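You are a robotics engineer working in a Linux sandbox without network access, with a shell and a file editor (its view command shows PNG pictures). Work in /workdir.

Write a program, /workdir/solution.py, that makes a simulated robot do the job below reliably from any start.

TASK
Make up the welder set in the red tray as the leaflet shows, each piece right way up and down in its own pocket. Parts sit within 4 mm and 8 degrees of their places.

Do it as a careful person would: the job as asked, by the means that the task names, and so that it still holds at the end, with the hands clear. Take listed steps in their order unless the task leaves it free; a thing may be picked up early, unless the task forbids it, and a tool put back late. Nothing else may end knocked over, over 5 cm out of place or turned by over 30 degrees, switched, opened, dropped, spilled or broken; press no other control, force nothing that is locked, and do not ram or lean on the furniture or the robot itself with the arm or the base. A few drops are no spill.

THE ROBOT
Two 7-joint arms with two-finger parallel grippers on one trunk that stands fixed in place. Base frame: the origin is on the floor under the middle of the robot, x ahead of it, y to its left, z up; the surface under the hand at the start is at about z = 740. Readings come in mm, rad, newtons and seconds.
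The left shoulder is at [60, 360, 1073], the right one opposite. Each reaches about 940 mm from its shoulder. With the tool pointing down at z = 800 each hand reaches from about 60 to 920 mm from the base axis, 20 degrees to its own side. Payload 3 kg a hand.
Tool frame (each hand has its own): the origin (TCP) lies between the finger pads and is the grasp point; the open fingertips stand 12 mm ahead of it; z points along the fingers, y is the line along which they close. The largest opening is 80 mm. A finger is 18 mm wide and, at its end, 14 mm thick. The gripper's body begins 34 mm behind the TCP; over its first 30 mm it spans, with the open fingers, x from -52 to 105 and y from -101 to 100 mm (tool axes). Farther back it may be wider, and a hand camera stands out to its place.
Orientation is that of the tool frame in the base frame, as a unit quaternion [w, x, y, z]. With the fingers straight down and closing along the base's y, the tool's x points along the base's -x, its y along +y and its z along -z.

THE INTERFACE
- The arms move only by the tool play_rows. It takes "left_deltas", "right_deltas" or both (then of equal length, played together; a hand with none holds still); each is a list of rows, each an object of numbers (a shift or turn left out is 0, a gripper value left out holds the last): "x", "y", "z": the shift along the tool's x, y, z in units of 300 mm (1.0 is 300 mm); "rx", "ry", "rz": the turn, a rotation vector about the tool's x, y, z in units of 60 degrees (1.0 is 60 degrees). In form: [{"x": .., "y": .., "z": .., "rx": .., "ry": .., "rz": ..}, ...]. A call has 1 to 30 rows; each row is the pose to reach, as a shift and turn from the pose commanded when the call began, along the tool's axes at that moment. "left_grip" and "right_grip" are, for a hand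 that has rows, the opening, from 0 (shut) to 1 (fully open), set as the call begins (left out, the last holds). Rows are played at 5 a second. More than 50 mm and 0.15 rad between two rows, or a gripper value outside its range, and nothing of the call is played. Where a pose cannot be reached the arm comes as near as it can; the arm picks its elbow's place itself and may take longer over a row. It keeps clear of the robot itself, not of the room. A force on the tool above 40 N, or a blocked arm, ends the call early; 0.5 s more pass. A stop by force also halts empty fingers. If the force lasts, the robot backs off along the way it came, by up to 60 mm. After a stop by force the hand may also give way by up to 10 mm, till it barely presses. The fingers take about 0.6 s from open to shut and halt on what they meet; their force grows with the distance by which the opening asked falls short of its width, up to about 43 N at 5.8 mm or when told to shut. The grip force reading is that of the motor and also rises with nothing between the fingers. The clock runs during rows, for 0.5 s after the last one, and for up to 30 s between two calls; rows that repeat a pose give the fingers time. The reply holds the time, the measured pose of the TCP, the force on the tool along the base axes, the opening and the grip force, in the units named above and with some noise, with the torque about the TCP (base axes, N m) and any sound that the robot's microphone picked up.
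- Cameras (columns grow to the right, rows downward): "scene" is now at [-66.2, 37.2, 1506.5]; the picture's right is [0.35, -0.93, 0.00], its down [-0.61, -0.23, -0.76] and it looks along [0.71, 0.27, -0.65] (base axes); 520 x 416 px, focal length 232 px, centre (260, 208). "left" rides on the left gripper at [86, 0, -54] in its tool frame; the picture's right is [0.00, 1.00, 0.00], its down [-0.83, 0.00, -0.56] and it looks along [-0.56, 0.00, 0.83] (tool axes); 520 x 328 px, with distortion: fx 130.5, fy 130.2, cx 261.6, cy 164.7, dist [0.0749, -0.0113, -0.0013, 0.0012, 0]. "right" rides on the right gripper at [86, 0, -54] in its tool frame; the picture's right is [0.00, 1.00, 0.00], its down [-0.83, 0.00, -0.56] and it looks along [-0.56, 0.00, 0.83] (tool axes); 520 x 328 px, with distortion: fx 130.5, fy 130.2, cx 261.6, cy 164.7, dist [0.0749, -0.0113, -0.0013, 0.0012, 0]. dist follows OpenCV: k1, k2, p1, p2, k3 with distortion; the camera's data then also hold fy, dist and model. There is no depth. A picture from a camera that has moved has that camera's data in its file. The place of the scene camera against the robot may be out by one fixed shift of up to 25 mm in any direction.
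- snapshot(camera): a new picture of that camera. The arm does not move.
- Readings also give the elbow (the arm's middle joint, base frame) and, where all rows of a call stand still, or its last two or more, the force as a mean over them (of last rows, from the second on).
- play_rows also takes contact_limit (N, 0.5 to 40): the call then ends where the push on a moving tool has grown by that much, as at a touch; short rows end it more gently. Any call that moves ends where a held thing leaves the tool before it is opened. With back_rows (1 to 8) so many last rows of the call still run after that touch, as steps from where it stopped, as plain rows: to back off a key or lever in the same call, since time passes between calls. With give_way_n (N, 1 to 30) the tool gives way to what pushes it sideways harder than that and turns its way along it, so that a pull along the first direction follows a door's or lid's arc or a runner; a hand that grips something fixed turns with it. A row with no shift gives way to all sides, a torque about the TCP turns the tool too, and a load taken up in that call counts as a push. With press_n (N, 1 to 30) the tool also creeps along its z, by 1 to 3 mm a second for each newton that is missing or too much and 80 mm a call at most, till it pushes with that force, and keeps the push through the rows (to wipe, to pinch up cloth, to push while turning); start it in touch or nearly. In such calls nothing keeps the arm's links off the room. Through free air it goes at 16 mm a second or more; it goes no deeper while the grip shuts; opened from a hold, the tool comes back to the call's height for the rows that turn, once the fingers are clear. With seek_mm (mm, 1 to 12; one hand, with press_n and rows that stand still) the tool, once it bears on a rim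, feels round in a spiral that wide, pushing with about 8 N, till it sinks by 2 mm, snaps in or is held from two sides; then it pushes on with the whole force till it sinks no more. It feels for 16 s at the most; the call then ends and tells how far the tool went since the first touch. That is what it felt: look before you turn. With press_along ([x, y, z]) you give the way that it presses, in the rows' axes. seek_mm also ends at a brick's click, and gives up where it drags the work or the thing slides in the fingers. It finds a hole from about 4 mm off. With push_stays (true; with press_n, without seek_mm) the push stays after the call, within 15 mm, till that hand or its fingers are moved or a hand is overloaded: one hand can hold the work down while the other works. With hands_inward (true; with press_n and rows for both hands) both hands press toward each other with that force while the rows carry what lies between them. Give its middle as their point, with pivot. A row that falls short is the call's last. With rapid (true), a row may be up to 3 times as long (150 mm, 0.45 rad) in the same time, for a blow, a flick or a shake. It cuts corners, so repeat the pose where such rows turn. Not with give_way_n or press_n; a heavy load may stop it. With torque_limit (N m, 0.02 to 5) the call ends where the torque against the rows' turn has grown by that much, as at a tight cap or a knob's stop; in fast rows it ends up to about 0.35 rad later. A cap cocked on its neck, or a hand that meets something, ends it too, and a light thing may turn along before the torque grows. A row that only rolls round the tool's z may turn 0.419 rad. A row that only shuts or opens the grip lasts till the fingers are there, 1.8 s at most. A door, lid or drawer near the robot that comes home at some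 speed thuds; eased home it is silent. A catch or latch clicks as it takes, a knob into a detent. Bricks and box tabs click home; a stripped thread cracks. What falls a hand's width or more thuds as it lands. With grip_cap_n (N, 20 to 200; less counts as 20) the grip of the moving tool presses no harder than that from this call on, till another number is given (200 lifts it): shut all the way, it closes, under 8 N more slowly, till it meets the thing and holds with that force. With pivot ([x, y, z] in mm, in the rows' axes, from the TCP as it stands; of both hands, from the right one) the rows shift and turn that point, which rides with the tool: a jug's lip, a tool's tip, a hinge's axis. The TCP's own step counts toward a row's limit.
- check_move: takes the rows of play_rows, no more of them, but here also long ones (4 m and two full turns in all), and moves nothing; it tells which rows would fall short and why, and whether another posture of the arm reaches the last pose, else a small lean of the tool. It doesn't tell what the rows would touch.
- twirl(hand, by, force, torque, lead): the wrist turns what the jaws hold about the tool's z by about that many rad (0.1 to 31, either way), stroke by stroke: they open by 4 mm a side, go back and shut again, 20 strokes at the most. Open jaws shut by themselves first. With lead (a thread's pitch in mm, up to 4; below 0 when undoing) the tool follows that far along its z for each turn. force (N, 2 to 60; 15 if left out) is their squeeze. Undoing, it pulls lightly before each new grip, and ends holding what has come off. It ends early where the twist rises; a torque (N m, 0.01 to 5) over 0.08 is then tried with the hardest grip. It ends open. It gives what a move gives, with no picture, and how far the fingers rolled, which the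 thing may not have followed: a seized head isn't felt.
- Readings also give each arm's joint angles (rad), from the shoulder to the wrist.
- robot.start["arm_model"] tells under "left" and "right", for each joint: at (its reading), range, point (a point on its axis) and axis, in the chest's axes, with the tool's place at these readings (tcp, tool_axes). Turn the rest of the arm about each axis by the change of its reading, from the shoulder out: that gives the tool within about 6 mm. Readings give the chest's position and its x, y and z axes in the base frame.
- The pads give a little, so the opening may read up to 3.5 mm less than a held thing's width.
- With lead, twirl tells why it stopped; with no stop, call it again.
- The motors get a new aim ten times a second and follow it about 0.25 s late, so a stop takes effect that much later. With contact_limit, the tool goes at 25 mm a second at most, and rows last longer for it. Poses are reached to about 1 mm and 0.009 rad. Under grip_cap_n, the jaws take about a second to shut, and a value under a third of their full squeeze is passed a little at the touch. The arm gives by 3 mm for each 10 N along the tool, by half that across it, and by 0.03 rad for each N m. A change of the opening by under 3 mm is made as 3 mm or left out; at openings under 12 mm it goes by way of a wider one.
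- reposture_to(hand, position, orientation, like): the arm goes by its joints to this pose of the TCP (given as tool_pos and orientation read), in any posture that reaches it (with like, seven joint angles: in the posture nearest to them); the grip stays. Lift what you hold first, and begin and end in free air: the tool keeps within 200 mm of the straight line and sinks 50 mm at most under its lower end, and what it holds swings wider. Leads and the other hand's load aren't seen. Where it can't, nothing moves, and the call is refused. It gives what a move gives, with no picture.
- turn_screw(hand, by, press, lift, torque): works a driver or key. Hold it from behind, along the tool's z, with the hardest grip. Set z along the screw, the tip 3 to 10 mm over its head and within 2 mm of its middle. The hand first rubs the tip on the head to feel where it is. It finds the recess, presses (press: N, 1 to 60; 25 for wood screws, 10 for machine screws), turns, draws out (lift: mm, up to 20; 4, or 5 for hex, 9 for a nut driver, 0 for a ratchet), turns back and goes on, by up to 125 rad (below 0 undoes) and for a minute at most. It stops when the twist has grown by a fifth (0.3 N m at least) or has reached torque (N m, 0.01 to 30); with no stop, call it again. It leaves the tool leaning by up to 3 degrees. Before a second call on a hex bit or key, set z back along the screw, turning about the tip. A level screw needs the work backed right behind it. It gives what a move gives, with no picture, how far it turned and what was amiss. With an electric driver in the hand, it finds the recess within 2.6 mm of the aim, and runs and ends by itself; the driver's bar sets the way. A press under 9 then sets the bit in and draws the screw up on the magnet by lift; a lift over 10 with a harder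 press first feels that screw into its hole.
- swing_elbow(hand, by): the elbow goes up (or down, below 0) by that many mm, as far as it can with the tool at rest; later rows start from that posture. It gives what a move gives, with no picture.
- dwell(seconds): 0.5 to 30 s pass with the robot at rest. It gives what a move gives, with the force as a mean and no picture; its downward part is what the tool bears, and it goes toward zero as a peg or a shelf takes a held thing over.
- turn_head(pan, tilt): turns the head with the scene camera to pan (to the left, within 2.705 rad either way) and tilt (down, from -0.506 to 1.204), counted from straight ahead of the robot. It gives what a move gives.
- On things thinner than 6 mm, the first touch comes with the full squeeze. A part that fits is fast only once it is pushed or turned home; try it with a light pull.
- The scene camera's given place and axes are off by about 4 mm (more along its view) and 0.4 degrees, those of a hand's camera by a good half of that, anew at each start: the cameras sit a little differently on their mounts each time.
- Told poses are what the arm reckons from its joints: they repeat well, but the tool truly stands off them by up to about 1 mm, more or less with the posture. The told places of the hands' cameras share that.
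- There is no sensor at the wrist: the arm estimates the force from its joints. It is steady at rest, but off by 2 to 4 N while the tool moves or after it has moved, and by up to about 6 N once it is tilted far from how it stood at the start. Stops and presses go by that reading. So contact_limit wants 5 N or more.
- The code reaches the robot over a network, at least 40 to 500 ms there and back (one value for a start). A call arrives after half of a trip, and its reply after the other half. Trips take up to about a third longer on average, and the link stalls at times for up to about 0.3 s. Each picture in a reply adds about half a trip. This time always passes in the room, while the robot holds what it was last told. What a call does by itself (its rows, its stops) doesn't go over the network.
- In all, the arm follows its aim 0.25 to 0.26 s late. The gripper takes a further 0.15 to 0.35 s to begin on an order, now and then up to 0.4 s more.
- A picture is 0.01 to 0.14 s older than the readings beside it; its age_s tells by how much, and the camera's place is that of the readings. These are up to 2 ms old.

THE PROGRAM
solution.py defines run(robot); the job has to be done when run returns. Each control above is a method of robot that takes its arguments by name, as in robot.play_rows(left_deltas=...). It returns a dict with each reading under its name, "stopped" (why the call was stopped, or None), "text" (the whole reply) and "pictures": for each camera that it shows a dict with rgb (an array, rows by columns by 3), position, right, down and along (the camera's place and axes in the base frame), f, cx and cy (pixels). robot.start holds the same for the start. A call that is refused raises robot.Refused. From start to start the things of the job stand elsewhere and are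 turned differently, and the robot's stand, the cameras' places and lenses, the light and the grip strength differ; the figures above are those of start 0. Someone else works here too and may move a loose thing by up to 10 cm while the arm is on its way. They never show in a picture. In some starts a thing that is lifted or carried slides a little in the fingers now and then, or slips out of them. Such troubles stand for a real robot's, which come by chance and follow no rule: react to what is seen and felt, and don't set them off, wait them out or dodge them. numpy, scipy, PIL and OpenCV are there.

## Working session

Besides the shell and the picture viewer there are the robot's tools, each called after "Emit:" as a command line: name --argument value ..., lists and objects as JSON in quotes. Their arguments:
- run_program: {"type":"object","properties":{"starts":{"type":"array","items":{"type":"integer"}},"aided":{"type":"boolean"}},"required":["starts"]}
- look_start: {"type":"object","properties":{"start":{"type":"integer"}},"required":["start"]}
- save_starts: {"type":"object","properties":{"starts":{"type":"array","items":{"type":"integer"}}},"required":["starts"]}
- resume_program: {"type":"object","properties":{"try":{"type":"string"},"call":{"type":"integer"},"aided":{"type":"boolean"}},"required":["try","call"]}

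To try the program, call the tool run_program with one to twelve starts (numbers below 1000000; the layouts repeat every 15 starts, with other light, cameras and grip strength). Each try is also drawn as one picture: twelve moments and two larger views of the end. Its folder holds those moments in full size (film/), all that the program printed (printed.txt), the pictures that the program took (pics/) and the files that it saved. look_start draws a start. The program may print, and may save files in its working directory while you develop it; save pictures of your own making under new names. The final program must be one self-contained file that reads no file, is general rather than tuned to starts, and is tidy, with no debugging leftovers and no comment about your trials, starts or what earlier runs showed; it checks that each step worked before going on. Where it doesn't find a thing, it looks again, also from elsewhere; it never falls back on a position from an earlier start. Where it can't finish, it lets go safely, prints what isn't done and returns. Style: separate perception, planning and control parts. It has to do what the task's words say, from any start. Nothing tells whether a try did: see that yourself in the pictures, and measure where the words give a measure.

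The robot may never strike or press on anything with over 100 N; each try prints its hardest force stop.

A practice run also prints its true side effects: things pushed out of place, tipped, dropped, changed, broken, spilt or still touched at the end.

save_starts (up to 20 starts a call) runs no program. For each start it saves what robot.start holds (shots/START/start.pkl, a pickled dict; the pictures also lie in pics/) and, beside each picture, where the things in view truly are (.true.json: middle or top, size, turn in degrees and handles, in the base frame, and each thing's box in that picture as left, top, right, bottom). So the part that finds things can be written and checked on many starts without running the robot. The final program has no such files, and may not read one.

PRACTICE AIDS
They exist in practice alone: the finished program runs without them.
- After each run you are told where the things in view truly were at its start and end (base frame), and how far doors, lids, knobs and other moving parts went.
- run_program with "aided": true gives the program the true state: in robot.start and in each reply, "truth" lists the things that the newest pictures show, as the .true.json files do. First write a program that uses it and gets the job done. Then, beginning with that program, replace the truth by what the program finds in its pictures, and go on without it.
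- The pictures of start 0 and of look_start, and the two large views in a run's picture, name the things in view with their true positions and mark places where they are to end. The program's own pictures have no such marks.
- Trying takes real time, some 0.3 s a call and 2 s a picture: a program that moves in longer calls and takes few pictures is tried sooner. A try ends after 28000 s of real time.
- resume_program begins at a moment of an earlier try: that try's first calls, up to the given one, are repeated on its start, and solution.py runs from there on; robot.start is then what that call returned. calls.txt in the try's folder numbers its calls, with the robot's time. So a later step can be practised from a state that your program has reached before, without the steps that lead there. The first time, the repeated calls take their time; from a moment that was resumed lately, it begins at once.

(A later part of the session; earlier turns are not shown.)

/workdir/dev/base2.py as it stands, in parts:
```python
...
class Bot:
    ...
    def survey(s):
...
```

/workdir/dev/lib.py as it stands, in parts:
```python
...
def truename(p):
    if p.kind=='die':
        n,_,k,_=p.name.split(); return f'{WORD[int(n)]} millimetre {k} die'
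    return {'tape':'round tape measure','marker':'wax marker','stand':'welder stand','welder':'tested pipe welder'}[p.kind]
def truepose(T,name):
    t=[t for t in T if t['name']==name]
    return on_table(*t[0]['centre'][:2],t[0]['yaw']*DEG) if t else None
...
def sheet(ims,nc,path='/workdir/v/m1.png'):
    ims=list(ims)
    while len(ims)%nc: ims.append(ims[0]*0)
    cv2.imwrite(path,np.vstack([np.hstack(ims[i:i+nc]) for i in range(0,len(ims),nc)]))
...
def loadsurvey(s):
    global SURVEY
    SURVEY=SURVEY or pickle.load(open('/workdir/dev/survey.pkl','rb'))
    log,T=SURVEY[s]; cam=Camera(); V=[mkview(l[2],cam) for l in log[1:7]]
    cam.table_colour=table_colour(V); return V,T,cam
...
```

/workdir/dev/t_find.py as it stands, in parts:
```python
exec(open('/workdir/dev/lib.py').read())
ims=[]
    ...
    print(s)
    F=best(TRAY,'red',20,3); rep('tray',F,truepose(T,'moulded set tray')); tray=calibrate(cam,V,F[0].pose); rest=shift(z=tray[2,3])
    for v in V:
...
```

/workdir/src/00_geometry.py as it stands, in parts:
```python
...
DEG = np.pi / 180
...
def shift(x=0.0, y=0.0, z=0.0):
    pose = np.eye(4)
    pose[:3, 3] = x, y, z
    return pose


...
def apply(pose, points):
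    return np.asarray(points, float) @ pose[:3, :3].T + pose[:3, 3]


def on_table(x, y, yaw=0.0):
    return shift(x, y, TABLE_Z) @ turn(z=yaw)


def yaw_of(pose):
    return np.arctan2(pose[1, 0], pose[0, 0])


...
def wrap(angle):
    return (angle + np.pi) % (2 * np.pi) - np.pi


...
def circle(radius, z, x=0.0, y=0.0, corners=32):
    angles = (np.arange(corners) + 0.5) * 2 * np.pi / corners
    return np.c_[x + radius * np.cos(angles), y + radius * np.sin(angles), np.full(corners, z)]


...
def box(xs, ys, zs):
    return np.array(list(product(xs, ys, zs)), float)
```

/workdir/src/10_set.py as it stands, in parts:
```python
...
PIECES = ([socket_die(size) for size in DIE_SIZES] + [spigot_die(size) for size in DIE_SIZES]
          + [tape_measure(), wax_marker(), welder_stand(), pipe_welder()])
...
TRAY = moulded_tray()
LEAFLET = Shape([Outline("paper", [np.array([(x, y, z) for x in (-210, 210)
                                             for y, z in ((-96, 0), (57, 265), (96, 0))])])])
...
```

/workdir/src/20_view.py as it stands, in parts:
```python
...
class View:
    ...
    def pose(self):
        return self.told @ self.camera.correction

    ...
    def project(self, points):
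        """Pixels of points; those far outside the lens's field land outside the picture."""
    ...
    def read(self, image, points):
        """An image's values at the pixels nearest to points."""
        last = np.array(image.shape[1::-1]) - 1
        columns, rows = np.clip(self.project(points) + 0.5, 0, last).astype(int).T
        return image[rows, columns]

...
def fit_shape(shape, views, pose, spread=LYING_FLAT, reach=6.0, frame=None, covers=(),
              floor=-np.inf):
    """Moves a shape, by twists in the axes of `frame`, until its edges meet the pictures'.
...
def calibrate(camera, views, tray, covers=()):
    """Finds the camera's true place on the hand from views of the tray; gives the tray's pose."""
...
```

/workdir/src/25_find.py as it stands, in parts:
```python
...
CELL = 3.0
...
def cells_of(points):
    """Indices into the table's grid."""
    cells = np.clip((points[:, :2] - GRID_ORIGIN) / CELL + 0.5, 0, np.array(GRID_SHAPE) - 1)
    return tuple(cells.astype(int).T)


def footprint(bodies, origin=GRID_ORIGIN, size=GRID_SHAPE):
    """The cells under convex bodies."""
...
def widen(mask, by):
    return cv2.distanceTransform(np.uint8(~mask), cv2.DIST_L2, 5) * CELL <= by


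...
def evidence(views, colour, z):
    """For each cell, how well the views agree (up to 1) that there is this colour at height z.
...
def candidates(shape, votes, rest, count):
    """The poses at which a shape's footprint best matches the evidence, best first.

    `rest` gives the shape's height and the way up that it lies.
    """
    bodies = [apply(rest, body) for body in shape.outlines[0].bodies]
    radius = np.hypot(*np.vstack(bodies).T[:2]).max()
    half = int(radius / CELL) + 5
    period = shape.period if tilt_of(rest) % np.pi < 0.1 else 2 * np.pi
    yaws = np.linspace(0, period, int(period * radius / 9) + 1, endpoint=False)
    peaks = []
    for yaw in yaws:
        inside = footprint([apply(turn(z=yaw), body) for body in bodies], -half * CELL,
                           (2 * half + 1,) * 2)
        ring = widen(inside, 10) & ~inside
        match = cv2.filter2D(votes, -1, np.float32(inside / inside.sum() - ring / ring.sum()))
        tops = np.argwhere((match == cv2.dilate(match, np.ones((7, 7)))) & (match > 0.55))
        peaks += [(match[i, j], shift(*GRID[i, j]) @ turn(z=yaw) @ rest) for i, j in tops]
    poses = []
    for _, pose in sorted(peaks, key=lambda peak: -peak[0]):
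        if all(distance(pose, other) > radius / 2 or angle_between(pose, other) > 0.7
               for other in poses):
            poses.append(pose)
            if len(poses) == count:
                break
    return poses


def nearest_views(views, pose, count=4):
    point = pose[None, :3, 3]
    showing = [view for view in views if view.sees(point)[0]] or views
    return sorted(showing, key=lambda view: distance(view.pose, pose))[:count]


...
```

```bash
cd /workdir; cat dev/e6.py; cat dev/e7.py
```

```text
def servo(b,P,n=3):
    for _ in range(n):
        b.move(P)
        e=twist_of(inverse(P)@b.pose())
        if np.linalg.norm(e[:2])<.25 and np.linalg.norm(e[3:])<.004: break
def goto(b,p,h,grip=None):
    # unwrapped heading move in <=120 degree legs
    p0=b.pose()[:3,3]; n=int(np.ceil(abs(h-b.h)/120+1e-6))
    for k in range(1,n+1): b.move(hand(p0+(np.array(p)-p0)*k/n,b.h+(h-b.h)*k/n),grip=grip,quiet=True)
    b.h=h
def run(robot):
    b=Bot(robot); b.survey(); b.h=0; tray=b.tray; ty=yaw_of(tray)/DEG
    tz=tray[2,3]
    placed=[]
    try:
        for i,piece in enumerate(PIECES):
            print('=====',piece.name)
            po=shift(z=tz-740)@b.true(truename(piece)); c=po[:3,3]
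            rad=np.degrees(np.arctan2(c[1]-360,c[0]-60))
            y=yaw_of(po)/DEG
            # closing direction = heading+90
            if piece.kind in('die','tape'): h=0; hp=ty+90 if 4<=i<8 else ty
            else:
                h=(y+90-rad+135)%180-135+rad; hp=ty+90
                if piece.kind=='welder': h=y+90; hp=ty+90
            tip={'marker':4,'stand':10,'welder':22}.get(piece.kind,piece.depth+2)
            gp=apply(po,[-33,-10,0]) if piece.kind=='welder' else c
            u=np.array([np.cos(h*DEG),np.sin(h*DEG),0])
            P=b.pose(); b.move(shift(0,0,850-P[2,3])@P,quiet=True)
            goto(b,[gp[0],gp[1],850],h,grip=80)
            b.move(hand([gp[0],gp[1],tz+piece.top+35],h),quiet=True)
            v=b.snap('hover '+piece.name); f=fit_shape(piece.shape,[v],po,reach=8); print('fit',f.pose[:3,3]-c,f.score,f.count)
            if f.score<.4: print('skip'); continue
            po=f.pose; gp=apply(po,[-33,-10,0]) if piece.kind=='welder' else po[:3,3]
            if piece.kind in('marker','stand','welder'): h=h+np.degrees(wrap(yaw_of(po)-y*DEG)); b.h=h
            G=hand([gp[0],gp[1],tz+tip+12],h)
            b.move(shift(z=piece.top-tip+5)@G,grip=min(80,piece.width+22))
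            b.move(G,contact_limit=8)
            b.grip(0)
            held=inverse(b.pose())@po
            inhand=lambda v: fit_shape(piece.shape,[v],b.pose()@held,spread=np.array([5,1,3,.02,.1,.03]),reach=5,frame=b.pose())
            v=b.snap('closed '+piece.name); f=inhand(v); print('closed',twist_of(inverse(b.pose())@f.pose@inverse(held))*[1,1,1,57,57,57],f.score,f.count)
            b.move(shift(z=70)@G); b.rows([np.zeros(6)]*3); print('lifted',b.last['left_contact_force'],b.last['left_moment'],b.last['left_opening'])
            S=seat(piece,tray)
            if piece.kind in('die','tape'): Q=hand(S[:3,3],hp); Q[:3,3]-=Q[:3,:3]@held[:3,3]
            else:
                Q=S@inverse(held)
                if abs(wrap(yaw_of(Q@DOWN)-hp*DEG))>1.5: S=S@turn(z=np.pi); Q=S@inverse(held)
            goto(b,[Q[0,3],Q[1,3],b.pose()[2,3]],hp)
            b.move(shift(z=piece.depth+8)@Q)
            v=b.snap('over '+piece.name); f=inhand(v); print('over',twist_of(inverse(b.pose())@f.pose@inverse(held))*[1,1,1,57,57,57],f.score,f.count)
            ft=fit_shape(TRAY,[v],tray,covers=[apply(f.pose,x) for x in piece.shape.bodies]+placed,reach=4); print('tray',twist_of(inverse(tray)@ft.pose)*[1,1,1,57,57,57],ft.score,ft.count)
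            held=inverse(b.pose())@f.pose; S2=ft.pose@inverse(tray)@S
            if piece.kind in('die','tape'): Q=hand(S2[:3,3],hp); Q[:3,3]-=Q[:3,:3]@held[:3,3]
            else: Q=S2@inverse(held)
            servo(b,shift(z=piece.depth+3)@Q)
            b.move(shift(z=-6)@Q,contact_limit=7)
            b.rows([np.zeros(6)]*3)
            print('bottom above table',(b.pose()@held)[:3,3]-S2[:3,3]+[0,0,S2[2,3]-tz],b.last['left_contact_force'],'tip',b.pose()[2,3]-12-tz)
            b.snap('in '+piece.name)
            b.grip(b.last['left_opening']+9)
            b.move(shift(z=50)@b.pose(),quiet=True)
            v=b.snap('after '+piece.name); f=fit_shape(piece.shape,[v],S2,spread=np.array([3,3,5,0,0,.03]),floor=tz+24); print('after',twist_of(inverse(S2)@f.pose)*[1,1,1,57,57,57],f.score,f.count)
            placed+=[apply(S2,x) for x in piece.shape.bodies]
        b.move(shift(z=60)@b.pose(),grip=80); b.snap('end')
    finally: b.save()
def show(b,tag,P):
    Q=b.pose(); print(tag,f"{b.last['clock']:.1f}",Q[:3,3]-P[:3,3],twist_of(inverse(P)@Q)[3:]/DEG,b.last['left_contact_force'])
def run(robot):
    b=Bot(robot); b.survey(); tray=b.tray; tz=tray[2,3]
    print(b.last['left_joint angles'],b.last['left_elbow'])
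    P=hand([560,380,850],0); b.move(P); v0=b.snap()
    M=inverse(b.pose())@v0.told
    def camshow():
        v=b.snap(); Q=v.told@inverse(M); print('    cam',Q[:3,3]-P[:3,3],twist_of(inverse(P)@Q)[3:]/DEG)
    for k in range(3): b.last=robot.dwell(seconds=.5); show(b,'dwell',P)
    camshow(); camshow()
    for k in range(4): b.rows([np.zeros(6)]); show(b,'zero',P)
    camshow()
    for s in (1,1,1,1,1,-1,-1,-1,-1,-1): b.rows([np.array([0,.4*s,0,0,0,0])]); show(b,f'y{s}',P)
    for s in (1,-1,1,-1): b.rows([np.array([0,0,20*s,0,0,0])]); show(b,f'z{s}',P)
    for s in (1,-1,1,-1): b.rows([np.array([0,0,4*k*s,0,0,0]) for k in range(1,6)]); show(b,f'slow z{s}',P)
    print(b.last['text'])
    b.last=robot.swing_elbow(hand='left',by=300); print('swing',b.last['left_joint angles'],b.last['left_elbow'],b.last['text'][:300]); show(b,'sw',P)
    try:
      for i,off in ((3,(2,0)),(7,(0,2.5)),(10,(1.5,1.5)),(11,(1.5,-1.5))):
        piece=PIECES[i]; print('=====',piece.name)
        po=shift(z=tz-740)@b.true(truename(piece)); c=po[:3,3]; y=yaw_of(po)/DEG; ty=yaw_of(tray)/DEG
        h=0 if i<9 else (y+90+90)%180-90 if i==10 else y+90
        tip={'stand':12,'welder':22}.get(piece.kind,piece.depth+4)
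        gp=apply(po,[-35,-10,0]) if i==11 else c
        b.move(shift(z=850-b.pose()[2,3])@b.pose(),quiet=True,grip=80)
        b.move(hand([gp[0],gp[1],850],h),quiet=True); b.move(hand([gp[0],gp[1],tz+piece.top+35],h),quiet=True)
        v=b.snap('hover '+piece.name); po=fit_shape(piece.shape,[v],po,reach=8).pose
        gp=apply(po,[-35,-10,0]) if i==11 else po[:3,3]
        if i>9: h+=np.degrees(wrap(yaw_of(po)-y*DEG))
        G=hand([gp[0],gp[1],tz+tip+12],h); b.move(shift(z=piece.top-tip+5)@G,quiet=True); b.move(G,contact_limit=8,quiet=True); b.grip(0)
        v=b.snap('closed '+piece.name); f=fit_shape(piece.shape,[v],po,reach=5); print('closed',twist_of(inverse(b.pose())@f.pose@inverse(po)@b.pose())*[1,1,1,57,57,57],f.score)
        held=inverse(b.pose())@f.pose; b.move(shift(z=70)@G,quiet=True); b.snap('lifted '+piece.name)
        S=shift(*off,0)@seat(piece,tray); hp=ty+90
        if i<9: Q=hand(S[:3,3],hp); Q[:3,3]-=Q[:3,:3]@held[:3,3]
        else:
            Q=S@inverse(held)
            if abs(wrap(yaw_of(Q@DOWN)-hp*DEG))>1.5: S=S@turn(z=np.pi); Q=S@inverse(held)
        b.move(shift(z=b.pose()[2,3]-Q[2,3])@Q,quiet=True); b.move(shift(z=piece.depth+4)@Q); b.snap('over '+piece.name)
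        b.move(shift(z=piece.depth-5)@Q,contact_limit=6); z=lambda:(b.pose()@held)[:3,3]-seat(piece,tray)[:3,3]
        print('touch',z(),b.last['clock'])
        b.rows([np.zeros(6)]*3,press_n=10,seek_mm=4); print('seek',z(),b.last['clock'],b.last['text'][:700])
        b.snap('in '+piece.name); b.grip(b.last['left_opening']+9); b.move(shift(z=50)@b.pose(),quiet=True); b.snap('after '+piece.name)
        print(b.last['left_joint angles'],b.last['left_elbow'])
    finally: b.save()
```

View /workdir/start0/pics/000_scene.png

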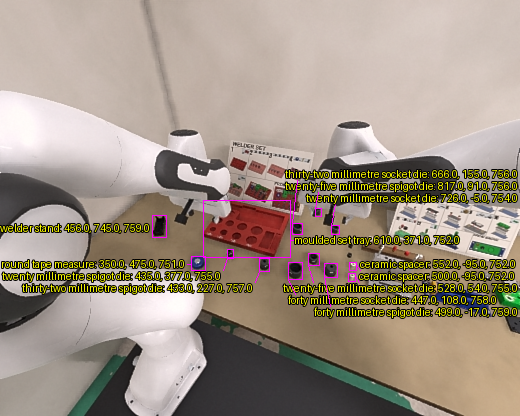

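```bash
cd /workdir; cat > dev/layouts.py <<'EOF'
exec(open('/workdir/dev/lib.py').read())
ims=[]
for s in range(15):
    V,T,cam=loadsurvey(s)
    im=np.full((300,490,3),230,np.uint8)
    for t in T:
        if t['name'] in [truename(p) for p in PIECES]+['moulded set tray']: continue
        if t['name']=='leaflet' and t['centre'][1]>100: continue
        sz=t['size']; b=apply(on_table(*t['centre'][:2],t['yaw']*DEG),box((-sz[0]/2,sz[0]/2),(-sz[1]/2,sz[1]/2),(0,1)))
        im[footprint([b])]=(200,150,200)
    im[footprint([apply(truepose(T,'moulded set tray'),b) for b in TRAY.bodies])]=(0,0,220)
    lf=truepose([t for t in T if t['centre'][1]>100],'leaflet')
    im[footprint([apply(lf,b) for b in LEAFLET.bodies])]=(150,150,150)
    for p in PIECES:
        po=truepose(T,truename(p))
        if po is None: print('missing',s,p.name); continue
        im[footprint([apply(po,b) for b in p.shape.bodies])]={'die':(0,0,0) if 'socket' in p.name else (90,90,0),'tape':(255,0,0),'marker':(0,200,220),'stand':(60,60,60),'welder':(0,160,0)}[p.kind]
    cv2.circle(im,(int((360+330)/3),int((60-150)/3)),int(795/3),(0,120,255),1)
    im=im[::-1,::-1].copy(); cv2.putText(im,str(s),(5,20),0,.7,(0,0,0),2); im[:1]=0; im[:,:1]=0
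    ims.append(im)
sheet(ims,3)
EOF
python3 dev/layouts.py; python3 -c "
import pickle
S=pickle.load(open('/workdir/dev/survey.pkl','rb'))
for t in S[0][1]: print(t)
" | head -40
```

```text
{'name': 'moulded set tray', 'centre': [610.0, 371.0, 752.0], 'size': [330.0, 250.0, 24.0], 'yaw': -89.0, 'tilt': 0, 'foot_top_z': [740.0, 764.0]}
{'name': 'twenty millimetre socket die', 'centre': [726.0, -5.0, 754.0], 'size': [32.0, 32.0, 28.0], 'yaw': 95.0, 'tilt': 0, 'foot_top_z': [740.0, 768.0]}
{'name': 'twenty millimetre spigot die', 'centre': [435.0, 377.0, 755.0], 'size': [26.0, 26.0, 30.0], 'yaw': -40.0, 'tilt': 0, 'foot_top_z': [740.0, 770.0]}
{'name': 'twenty-five millimetre socket die', 'centre': [528.0, 54.0, 755.0], 'size': [37.0, 37.0, 30.0], 'yaw': -78.0, 'tilt': 0, 'foot_top_z': [740.0, 770.0]}
{'name': 'twenty-five millimetre spigot die', 'centre': [817.0, 91.0, 756.0], 'size': [31.0, 31.0, 32.0], 'yaw': 130.0, 'tilt': 0, 'foot_top_z': [740.0, 772.0]}
{'name': 'thirty-two millimetre socket die', 'centre': [666.0, 155.0, 756.0], 'size': [44.0, 44.0, 33.0], 'yaw': -28.0, 'tilt': 0, 'foot_top_z': [740.0, 773.0]}
{'name': 'thirty-two millimetre spigot die', 'centre': [433.0, 227.0, 757.0], 'size': [38.0, 38.0, 35.0], 'yaw': -45.0, 'tilt': 0, 'foot_top_z': [740.0, 775.0]}
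{'name': 'forty millimetre socket die', 'centre': [447.0, 108.0, 758.0], 'size': [52.0, 52.0, 36.0], 'yaw': -118.0, 'tilt': 0, 'foot_top_z': [740.0, 776.0]}
{'name': 'forty millimetre spigot die', 'centre': [499.0, -17.0, 759.0], 'size': [46.0, 46.0, 38.0], 'yaw': 162.0, 'tilt': 0, 'foot_top_z': [740.0, 778.0]}
{'name': 'tested pipe welder', 'centre': [743.0, 669.0, 768.0], 'size': [289.0, 104.0, 56.0], 'yaw': -1.0, 'tilt': 0, 'foot_top_z': [740.0, 796.0]}
{'name': 'welder stand', 'centre': [456.0, 745.0, 759.0], 'size': [40.0, 96.0, 38.0], 'yaw': -58.0, 'tilt': 0, 'foot_top_z': [740.0, 778.0]}
{'name': 'wax marker', 'centre': [785.0, 796.0, 748.0], 'size': [16.0, 98.0, 16.0], 'yaw': -86.0, 'tilt': 0, 'foot_top_z': [740.0, 756.0]}
{'name': 'round tape measure', 'centre': [350.0, 475.0, 751.0], 'size': [52.0, 52.0, 22.0], 'yaw': -47.0, 'tilt': 0, 'foot_top_z': [740.0, 762.0]}
{'name': 'ceramic spacer', 'centre': [500.0, -95.0, 752.0], 'size': [18.0, 17.0, 24.0], 'yaw': -90.0, 'tilt': 0, 'foot_top_z': [740.0, 764.0]}
{'name': 'ceramic spacer', 'centre': [552.0, -95.0, 752.0], 'size': [18.0, 17.0, 24.0], 'yaw': -90.0, 'tilt': 0, 'foot_top_z': [740.0, 764.0]}
{'name': 'short spacer', 'centre': [605.0, -80.0, 747.0], 'size': [18.0, 17.0, 14.0], 'yaw': -90.0, 'tilt': 0, 'foot_top_z': [740.0, 754.0]}
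{'name': 'mounting flange', 'centre': [515.0, -655.0, 747.0], 'size': [150.0, 58.0, 15.0], 'yaw': -90.0, 'tilt': 0, 'foot_top_z': [740.0, 755.0]}
{'name': 'heat shield', 'centre': [510.0, -225.0, 747.0], 'size': [140.0, 48.0, 15.0], 'yaw': -90.0, 'tilt': 0, 'foot_top_z': [740.0, 755.0]}
{'name': 'leaflet', 'centre': [859.0, 373.0, 873.0], 'size': [420.0, 193.0, 265.0], 'yaw': -88.0, 'tilt': 0, 'foot_top_z': [740.0, 1005.0]}
{'name': 'short spacer', 'centre': [657.0, -80.0, 747.0], 'size': [18.0, 17.0, 14.0], 'yaw': -90.0, 'tilt': 0, 'foot_top_z': [740.0, 754.0]}
{'name': 'cartridge heater', 'centre': [675.0, -144.0, 776.0], 'size': [16.0, 16.0, 64.0], 'yaw': -90.0, 'tilt': 0, 'foot_top_z': [744.0, 808.0]}
```

View /workdir/v/m1.png

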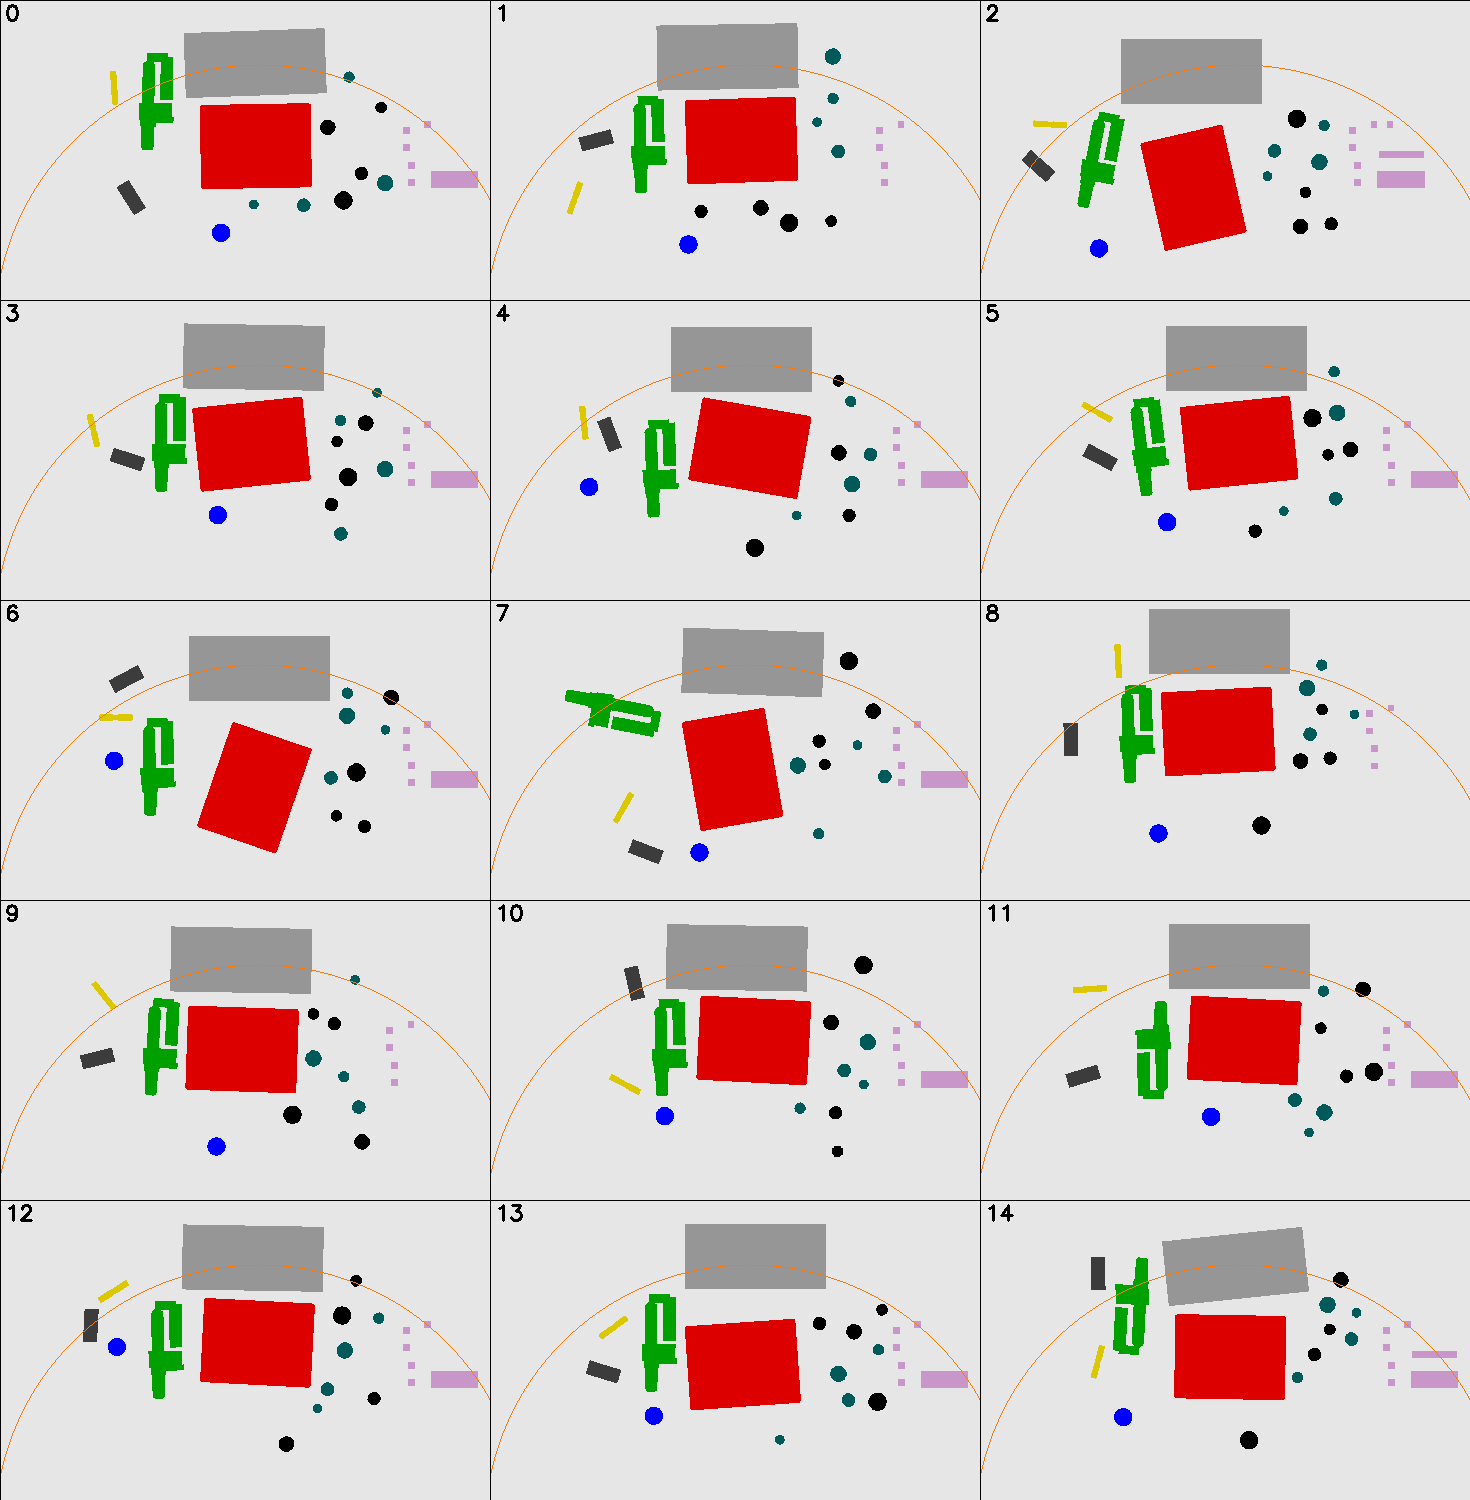

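```bash
cd /workdir; cat > dev/t_w.py <<'EOF'
exec(open('/workdir/dev/lib.py').read())
ims=[]
p=PIECES[11]
for s in map(int,sys.argv[1:]):
    V,T,cam=loadsurvey(s); tray=calibrate(cam,V,truepose(T,'moulded set tray'))
    for v in V:
        for k in ('clear','labels','bare'): v.__dict__.pop(k,None)
    tp=truepose(T,truename(p))
    E=evidence(V,'green',761)
    C=candidates(p.shape,E,shift(z=740),5)
    print(s,[( (c[:2,3]-tp[:2,3]).round(),round(wrap(yaw_of(c)-yaw_of(tp))/DEG)) for c in C])
    f=fit_shape(p.shape,nearest_views(V,tp),tp); print('  from truth',f.score,f.pose[:3,3]-tp[:3,3],wrap(yaw_of(f.pose)-yaw_of(tp))/DEG)
    for c in C[:2]:
        for r in (6,10):
            f=fit_shape(p.shape,nearest_views(V,c),c,reach=r); print('  ',r,f.score,f.pose[:3,3]-tp[:3,3],wrap(yaw_of(f.pose)-yaw_of(tp))/DEG)
    i,j=[a[0] for a in cells_of(tp[None,:3,3])]
    im=cv2.cvtColor(np.uint8((E+1)*127),cv2.COLOR_GRAY2BGR); fp=footprint([apply(tp,b) for b in p.shape.outlines[0].bodies]); im[fp&~ndimage.binary_erosion(fp)]=(0,0,255)
    im=np.pad(im,((60,60),(60,60),(0,0)))[i:i+120,j:j+120]; ims.append(cv2.resize(im[::-1,::-1],None,fx=3,fy=3,interpolation=cv2.INTER_NEAREST))
sheet(ims,3)
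EOF
python3 dev/t_w.py 0 1 4 5 7 8
```

```text
0 [(array([  1., -12.]), 9), (array([-26.,  15.]), -118), (array([67., -3.]), 1), (array([70., 54.]), 95), (array([73., -3.]), -81)]
  from truth 0.850525364504602 [-0.42 -1.42  0.  ] 0.294233784956852
   6 0.17856520502894915 [-2.23 -8.76  0.  ] 6.194309823324147
   10 0.850490699579278 [-0.42 -1.42  0.  ] 0.29459828681132255
   6 0.11074499260119863 [-27.06  12.8    0.  ] -117.81869137899939
   10 0.12215935652491143 [-27.52  12.92   0.  ] -117.4900762542615
1 [(array([ 6., -9.]), 7), (array([72.,  0.]), -83), (array([63., 57.]), 101), (array([66., 54.]), 171), (array([-27.,  12.]), -107)]
  from truth 0.7955874342881648 [1.12 0.55 0.  ] -0.5423818118899567
   6 0.16752902890207005 [ 3.18 -5.8   0.  ] 5.781566382536792
   10 0.7955992434172492 [1.12 0.55 0.  ] -0.5422531667296582
   6 0.09612343789401785 [63.43  3.97 -0.  ] -84.05864540682506
   10 0.10268867517789322 [62.42  8.21 -0.  ] -82.72252614482062
4 [(array([  6., -10.]), 10), (array([72.,  2.]), -84), (array([-21., -10.]), 80), (array([66., 41.]), 158), (array([-27.,   8.]), -104)]
  from truth 0.7016360743195215 [ 0.5  -0.09  0.  ] 0.17270179674142344
   6 0.17453002644127902 [ 3.73 -8.52  0.  ] 7.428706762069317
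   10 0.20139027639468565 [-2.69 -7.28  0.  ] 5.814796474229508
   6 0.09382253575723318 [70.83  5.15 -0.  ] -85.5543440292362
   10 0.061623968856843535 [62.14 10.97 -0.  ] -88.49783234920194
5 [(array([ 9., -7.]), 5), (array([72.,  8.]), -81), (array([60., 41.]), 153), (array([-27.,   8.]), -109), (array([75.,  8.]), 1)]
  from truth 0.7166744221507868 [0.24 0.35 0.  ] -0.7100953619818297
   6 0.16426323157506897 [ 5.75 -5.65  0.  ] 5.508276700326148
   10 0.7166614206235392 [0.24 0.35 0.  ] -0.710042021770179
   6 0.059669245888133465 [72.69  8.08  0.  ] -79.04114532423233
   10 0.0802921088349622 [67.91 15.28  0.  ] -82.75442580023433
7 [(array([ -6., -20.]), 3), (array([ 36., -74.]), 171), (array([-21., -77.]), -87), (array([ 36., -86.]), 89), (array([ 3., 28.]), 109)]
  from truth 0.8070481076960034 [-1.05 -1.25  0.  ] -0.6587838295134506
   6 0.38032206465959506 [ -6.14 -26.96   0.  ] -0.6901890612262548
   10 0.38223102490333366 [ -6.2  -26.93   0.  ] -0.7226477384776886
   6 0.10086296324012121 [ 29.43 -76.    -0.  ] 172.718793240691
   10 0.10479752571720845 [ 31.08 -76.51  -0.  ] 174.8337826785833
8 [(array([  4., -11.]), 6), (array([70.,  1.]), -84), (array([61., 55.]), 174), (array([67., 58.]), 92), (array([-29.,  10.]), -108)]
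  from truth 0.7862596232334995 [-1.48 -0.45  0.  ] -0.22785581211550715
   6 0.1790279487288917 [ 0.04 -7.7   0.  ] 5.570670964984629
   10 0.7862623479258225 [-1.48 -0.45  0.  ] -0.2278348256040802
   6 0.06771451103541135 [63.91  3.83 -0.  ] -84.08418940485011
   10 0.13236046951453043 [57.66  8.43 -0.  ] -90.9201430731562
```

View /workdir/v/m1.png

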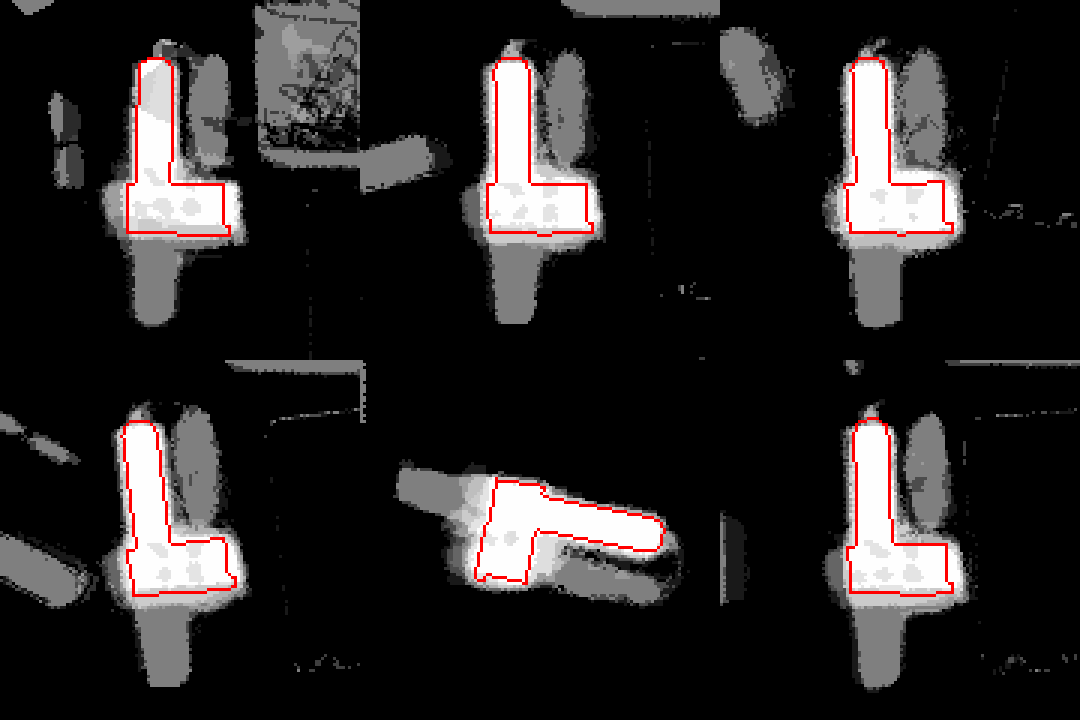

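```bash
cd /workdir; python3 - <<'EOF'
s=open('src/25_find.py').read()
s=s.replace("""        match = cv2.filter2D(votes, -1, np.float32(inside / inside.sum() - ring / ring.sum()))
        tops = np.argwhere((match == cv2.dilate(match, np.ones((7, 7)))) & (match > 0.55))
""","""        match = (cv2.filter2D(votes, -1, np.float32(inside / inside.sum()))
                 - cv2.filter2D(votes.clip(0), -1, np.float32(ring / ring.sum())))
        tops = np.argwhere((match == cv2.dilate(match, np.ones((7, 7)))) & (match > 0.2))
""")
s=s.replace("ring = widen(inside, 10) & ~inside","ring = widen(inside, 13) & ~widen(inside, 3)").replace("half = int(radius / CELL) + 5","half = int(radius / CELL) + 6")
open('src/25_find.py','w').write(s)
EOF
python3 dev/t_w.py 0 1 4 5 7 8 | grep -v "from truth"; python3 dev/t_find.py 0 1 4 7 11 14
```

```text
0 [(array([ 1., -3.]), 1)]
   6 0.8505263367799444 [-0.42 -1.42  0.  ] 0.2941935032785018
   10 0.8505252521128607 [-0.42 -1.42  0.  ] 0.2942007536526082
1 [(array([ 0., -3.]), 3), (array([60., 39.]), 163), (array([-33.,  18.]), 159)]
   6 0.7955875829420958 [1.12 0.55 0.  ] -0.5423462735846534
   10 0.7955878183900563 [1.12 0.55 0.  ] -0.542349102965336
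   6 0.12432414103793568 [57.3  41.06 -0.  ] 163.77345150207256
   10 0.12208751538568648 [57.52 41.14 -0.  ] 163.5085593825752
4 [(array([ 6., -1.]), 2), (array([57., 29.]), 153), (array([-33.,  14.]), 158)]
   6 0.7016420187817265 [ 0.5  -0.09  0.  ] 0.17273404085723856
   10 0.7016401878162822 [ 0.5  -0.09  0.  ] 0.17274724279108836
   6 0.11019732076885734 [54.39 29.05  0.  ] 151.83894177990425
   10 0.09710234612911521 [57.96 25.    0.  ] 149.7617899306349
5 [(array([ 3., -1.]), 1), (array([54., 35.]), 153), (array([-33.,  14.]), 157)]
   6 0.7166715011444162 [0.24 0.35 0.  ] -0.7100823268498038
   10 0.7166637408600499 [0.24 0.35 0.  ] -0.7100835095735138
   6 0.07601094429881025 [55.77 34.33 -0.  ] 152.21328423444047
   10 0.08091383705749984 [58.35 32.67 -0.  ] 152.47707956147778
7 [(array([0., 4.]), -1), (array([18., 22.]), 158)]
   6 0.8070384644874147 [-1.04 -1.25  0.  ] -0.6486730517310908
   10 0.8070541486381698 [-1.05 -1.25  0.  ] -0.6588438826955646
   6 0.18484955414443166 [14.06 14.1  -0.  ] 157.40818060191896
   10 0.1880468160195244 [13.96 14.08 -0.  ] 157.2936219169416
8 [(array([-2., -2.]), 2), (array([58., 43.]), 166)]
   6 0.7862591287768772 [-1.48 -0.45  0.  ] -0.22783959534603726
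   10 0.7862594829232104 [-1.48 -0.45  0.  ] -0.2278398911305745
   6 0.08625353685228576 [60.85 43.14 -0.  ] 168.94268188012407
   10 0.09896173487618116 [62.04 43.68 -0.  ] 169.39611030459952
0
   tray [np.float64(0.69), np.float64(0.29), np.float64(0.16)] (array([-0.85, -2.46]), np.float64(-0.2)) 4.7
   leaf [np.float64(0.79), np.float64(0.78), np.float64(0.34), np.float64(0.32), np.float64(0.11), np.float64(0.05)] (array([-48.95, 710.32]), np.float64(-92.3)) 8.6
   tape measure [np.float64(0.67)] (array([-0.53, -0.92]), np.float64(0.0)) 9.2
   wax marker [np.float64(0.84)] (array([-0.82, -0.85]), np.float64(-0.3)) 10.3
   welder stand [np.float64(0.86), np.float64(0.57), np.float64(0.49)] (array([ 0.02, -0.75]), np.float64(0.3)) 11.5
   pipe welder [np.float64(0.86)] (array([-0.51, -1.52]), np.float64(0.3)) 13.9
   dies 23 19.8
       20 mm socket die 1.4 0.76 other type 0.46 unused spot 0.4
       25 mm socket die 1.0 0.79 other type 0.52 unused spot 0.4
       32 mm socket die 0.8 0.76 other type 0.36 unused spot 0.76
       40 mm socket die 1.0 0.82 other type 0.37 unused spot 0.33
       20 mm spigot die 1.0 0.83 other type 0.48 unused spot 0.32
       25 mm spigot die 411.6 0.53 other type 0.6 unused spot 0.4
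       32 mm spigot die 1.1 0.85 other type 0.51 unused spot 0.5
       40 mm spigot die 1.0 0.88 other type 0.46 unused spot 0.4
   clutter 20.3
1
   tray [np.float64(0.55), np.float64(0.26), np.float64(0.14)] (array([1.92, 2.27]), np.float64(-0.1)) 3.3
   leaf [np.float64(0.59), np.float64(0.55), np.float64(0.49), np.float64(0.48), np.float64(0.15), np.float64(0.14)] (array([ 0.94, -1.29]), np.float64(-0.2)) 6.7
   tape measure [np.float64(0.6), np.float64(0.12), np.float64(0.1)] (array([-1.01,  0.82]), np.float64(-0.0)) 7.2
   wax marker [np.float64(0.77), np.float64(0.33)] (array([1.33, 0.1 ]), np.float64(-0.6)) 7.6
   welder stand [np.float64(0.84), np.float64(0.26), np.float64(0.2)] (array([1.36, 0.06]), np.float64(-0.3)) 8.0
   pipe welder [np.float64(0.8), np.float64(0.13), np.float64(0.1)] (array([1.11, 0.48]), np.float64(-0.5)) 10.2
   dies 23 15.2
       20 mm socket die 0.6 0.91 other type 0.48 unused spot 0.32
       25 mm socket die 0.6 0.88 other type 0.48 unused spot 0.27
       32 mm socket die 0.7 0.82 other type 0.46 unused spot 0.34
       40 mm socket die 4.1 0.39 other type 0.33 unused spot 0.32
       20 mm spigot die 1.0 0.77 other type 0.39 unused spot 0.38
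       25 mm spigot die 0.6 0.78 other type 0.42 unused spot 0.31
       32 mm spigot die 1.1 0.88 other type 0.53 unused spot 0.33
       40 mm spigot die 696.5 0.37 other type 0.44 unused spot 0.33
   clutter 15.8
4
   tray [np.float64(0.39), np.float64(0.22), np.float64(0.14)] (array([-0.09,  1.39]), np.float64(0.3)) 3.3
   leaf [np.float64(0.55), np.float64(0.46), np.float64(0.39), np.float64(0.36), np.float64(0.34), np.float64(0.33)] (array([0.41, 0.57]), np.float64(0.2)) 7.3
   tape measure [np.float64(0.63), np.float64(0.37), np.float64(0.34)] (array([0.34, 0.08]), np.float64(-0.0)) 7.7
   wax marker [np.float64(0.75)] (array([ 0.02, -0.21]), np.float64(-0.3)) 8.2
   welder stand [np.float64(0.63), np.float64(0.21), np.float64(0.14)] (array([0.32, 0.47]), np.float64(0.2)) 9.0
   pipe welder [np.float64(0.7), np.float64(0.14), np.float64(0.11)] (array([ 0.5 , -0.09]), np.float64(0.1)) 11.3
   dies 23 16.4
       20 mm socket die 1.8 0.54 other type 0.44 unused spot 0.33
       25 mm socket die 0.9 0.57 other type 0.52 unused spot 0.4
       32 mm socket die 1.2 0.54 other type 0.41 unused spot 0.53
       40 mm socket die 176.0 0.36 other type 0.39 unused spot 0.32
       20 mm spigot die 0.3 0.53 other type 0.24 unused spot 0.32
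       25 mm spigot die 2.0 0.61 other type 0.56 unused spot 0.29
       32 mm spigot die 0.5 0.64 other type 0.47 unused spot 0.41
       40 mm spigot die 0.4 0.7 other type 0.47 unused spot 0.33
   clutter 16.9
7
   tray [np.float64(0.42), np.float64(0.16), np.float64(0.08)] (array([-4.9 ,  0.17]), np.float64(0.4)) 2.9
   leaf [np.float64(0.78), np.float64(0.76), np.float64(0.35), np.float64(0.31), np.float64(0.05), np.float64(0.05)] (array([-68.97, 735.16]), np.float64(-88.1)) 6.6
   tape measure [np.float64(0.57), np.float64(0.22), np.float64(0.05)] (array([-1.59, -1.21]), np.float64(0.0)) 7.0
   wax marker [np.float64(0.83)] (array([-1.04, -0.65]), np.float64(0.1)) 7.4
   welder stand [np.float64(0.82), np.float64(0.46), np.float64(0.45)] (array([-0.03, -0.71]), np.float64(-0.1)) 7.9
   pipe welder [np.float64(0.81), np.float64(0.19)] (array([-1.09, -1.38]), np.float64(-0.6)) 10.1
   dies 20 13.9
       20 mm socket die 1.1 0.65 other type 0.51 unused spot 0.34
       25 mm socket die 0.6 0.65 other type 0.53 unused spot 0.37
       32 mm socket die 1.3 0.68 other type 0.35 unused spot 0.67
       40 mm socket die 336.0 0.31 other type 0.55 unused spot 0.28
       20 mm spigot die 447.5 0.66 other type 0.67 unused spot 0.3
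       25 mm spigot die 1.4 0.75 other type 0.5 unused spot 0.33
       32 mm spigot die 0.9 0.76 other type 0.47 unused spot 0.36
       40 mm spigot die 0.6 0.81 other type 0.52 unused spot 0.39
   clutter 14.6
11
   tray [np.float64(0.69), np.float64(0.28), np.float64(0.15)] (array([ 1.14, -0.76]), np.float64(-0.4)) 3.4
   leaf [np.float64(0.73), np.float64(0.71), np.float64(0.44), np.float64(0.41), np.float64(0.05), np.float64(0.0)] (array([-83.94, 728.51]), np.float64(-90.5)) 6.9
   tape measure [np.float64(0.58), np.float64(0.25), np.float64(0.04)] (array([1.1 , 0.59]), np.float64(-0.0)) 7.0
   wax marker [np.float64(0.79)] (array([0.8 , 0.14]), np.float64(0.2)) 7.4
   welder stand [np.float64(0.73), np.float64(0.41), np.float64(0.23)] (array([1.16, 0.74]), np.float64(0.1)) 8.1
   pipe welder [np.float64(0.74), np.float64(0.09), np.float64(0.07)] (array([0.61, 0.63]), np.float64(-0.2)) 10.4
   dies 19 14.8
       20 mm socket die 1.5 0.61 other type 0.51 unused spot 0.35
       25 mm socket die 1.1 0.62 other type 0.53 unused spot 0.28
       32 mm socket die 1.2 0.66 other type 0.4 unused spot 0.33
       40 mm socket die 1.0 0.63 other type 0.36 unused spot 0.32
       20 mm spigot die 769.2 0.38 other type 0.61 unused spot 0.36
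       25 mm spigot die 1.2 0.68 other type 0.49 unused spot 0.38
       32 mm spigot die 0.9 0.75 other type 0.49 unused spot 0.32
       40 mm spigot die 1.6 0.78 other type 0.49 unused spot 0.38
   clutter 15.6
14
   tray [np.float64(0.81), np.float64(0.3), np.float64(0.13)] (array([0.72, 0.42]), np.float64(0.6)) 2.8
   leaf [np.float64(0.59), np.float64(0.58), np.float64(0.42), np.float64(0.38), np.float64(0.18), np.float64(0.18)] (array([-29.73, 712.03]), np.float64(82.9)) 5.8
   tape measure [np.float64(0.69), np.float64(0.24), np.float64(0.04)] (array([-0.47,  0.03]), np.float64(-0.0)) 6.1
   wax marker [np.float64(0.79)] (array([0.38, 0.94]), np.float64(0.2)) 6.5
   welder stand [np.float64(0.64), np.float64(0.52), np.float64(0.43)] (array([0.6 , 1.33]), np.float64(0.3)) 7.0
   pipe welder [np.float64(0.65), np.float64(0.1), np.float64(0.1)] (array([0.25, 0.33]), np.float64(-0.6)) 9.0
   dies 22 13.6
       20 mm socket die 1.9 0.65 other type 0.55 unused spot 0.37
       25 mm socket die 1.8 0.59 other type 0.53 unused spot 0.4
       32 mm socket die 393.6 0.73 other type 0.53 unused spot 0.6
       40 mm socket die 0.8 0.7 other type 0.44 unused spot 0.26
       20 mm spigot die 369.3 0.49 other type 0.57 unused spot 0.36
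       25 mm spigot die 1.3 0.61 other type 0.55 unused spot 0.32
       32 mm spigot die 1.1 0.68 other type 0.5 unused spot 0.58
       40 mm spigot die 1.0 0.73 other type 0.45 unused spot 0.37
   clutter 14.4
```

```bash
cd /workdir; cat > dev/t_o.py <<'EOF'
exec(open('/workdir/dev/lib.py').read())
ims=[]
for s in map(int,sys.argv[1:]):
    V,T,cam=loadsurvey(s)
    for k in (0,2,5): ims.append(V[k].raw[::-1,::-1,::-1].copy())
    for k in (0,2,5):
        v=V[k]; im=v.raw[...,::-1].copy()
        for P,c in (([(x,1000,740) for x in range(100,1100,10)],(0,0,255)),([(250,y,740) for y in range(-300,1100,10)],(255,0,0)),([(1000,y,740) for y in range(-300,1100,10)],(0,255,0))):
            for q in v.project(np.array(P,float)): cv2.circle(im,(int(q[0]),int(q[1])),1,c,-1)
        ims[-3+(0,2,5).index(k)]=im[::-1,::-1].copy()
sheet(ims,3)
EOF
python3 dev/t_o.py 0 1 4 8
```

```text
(no output)
```

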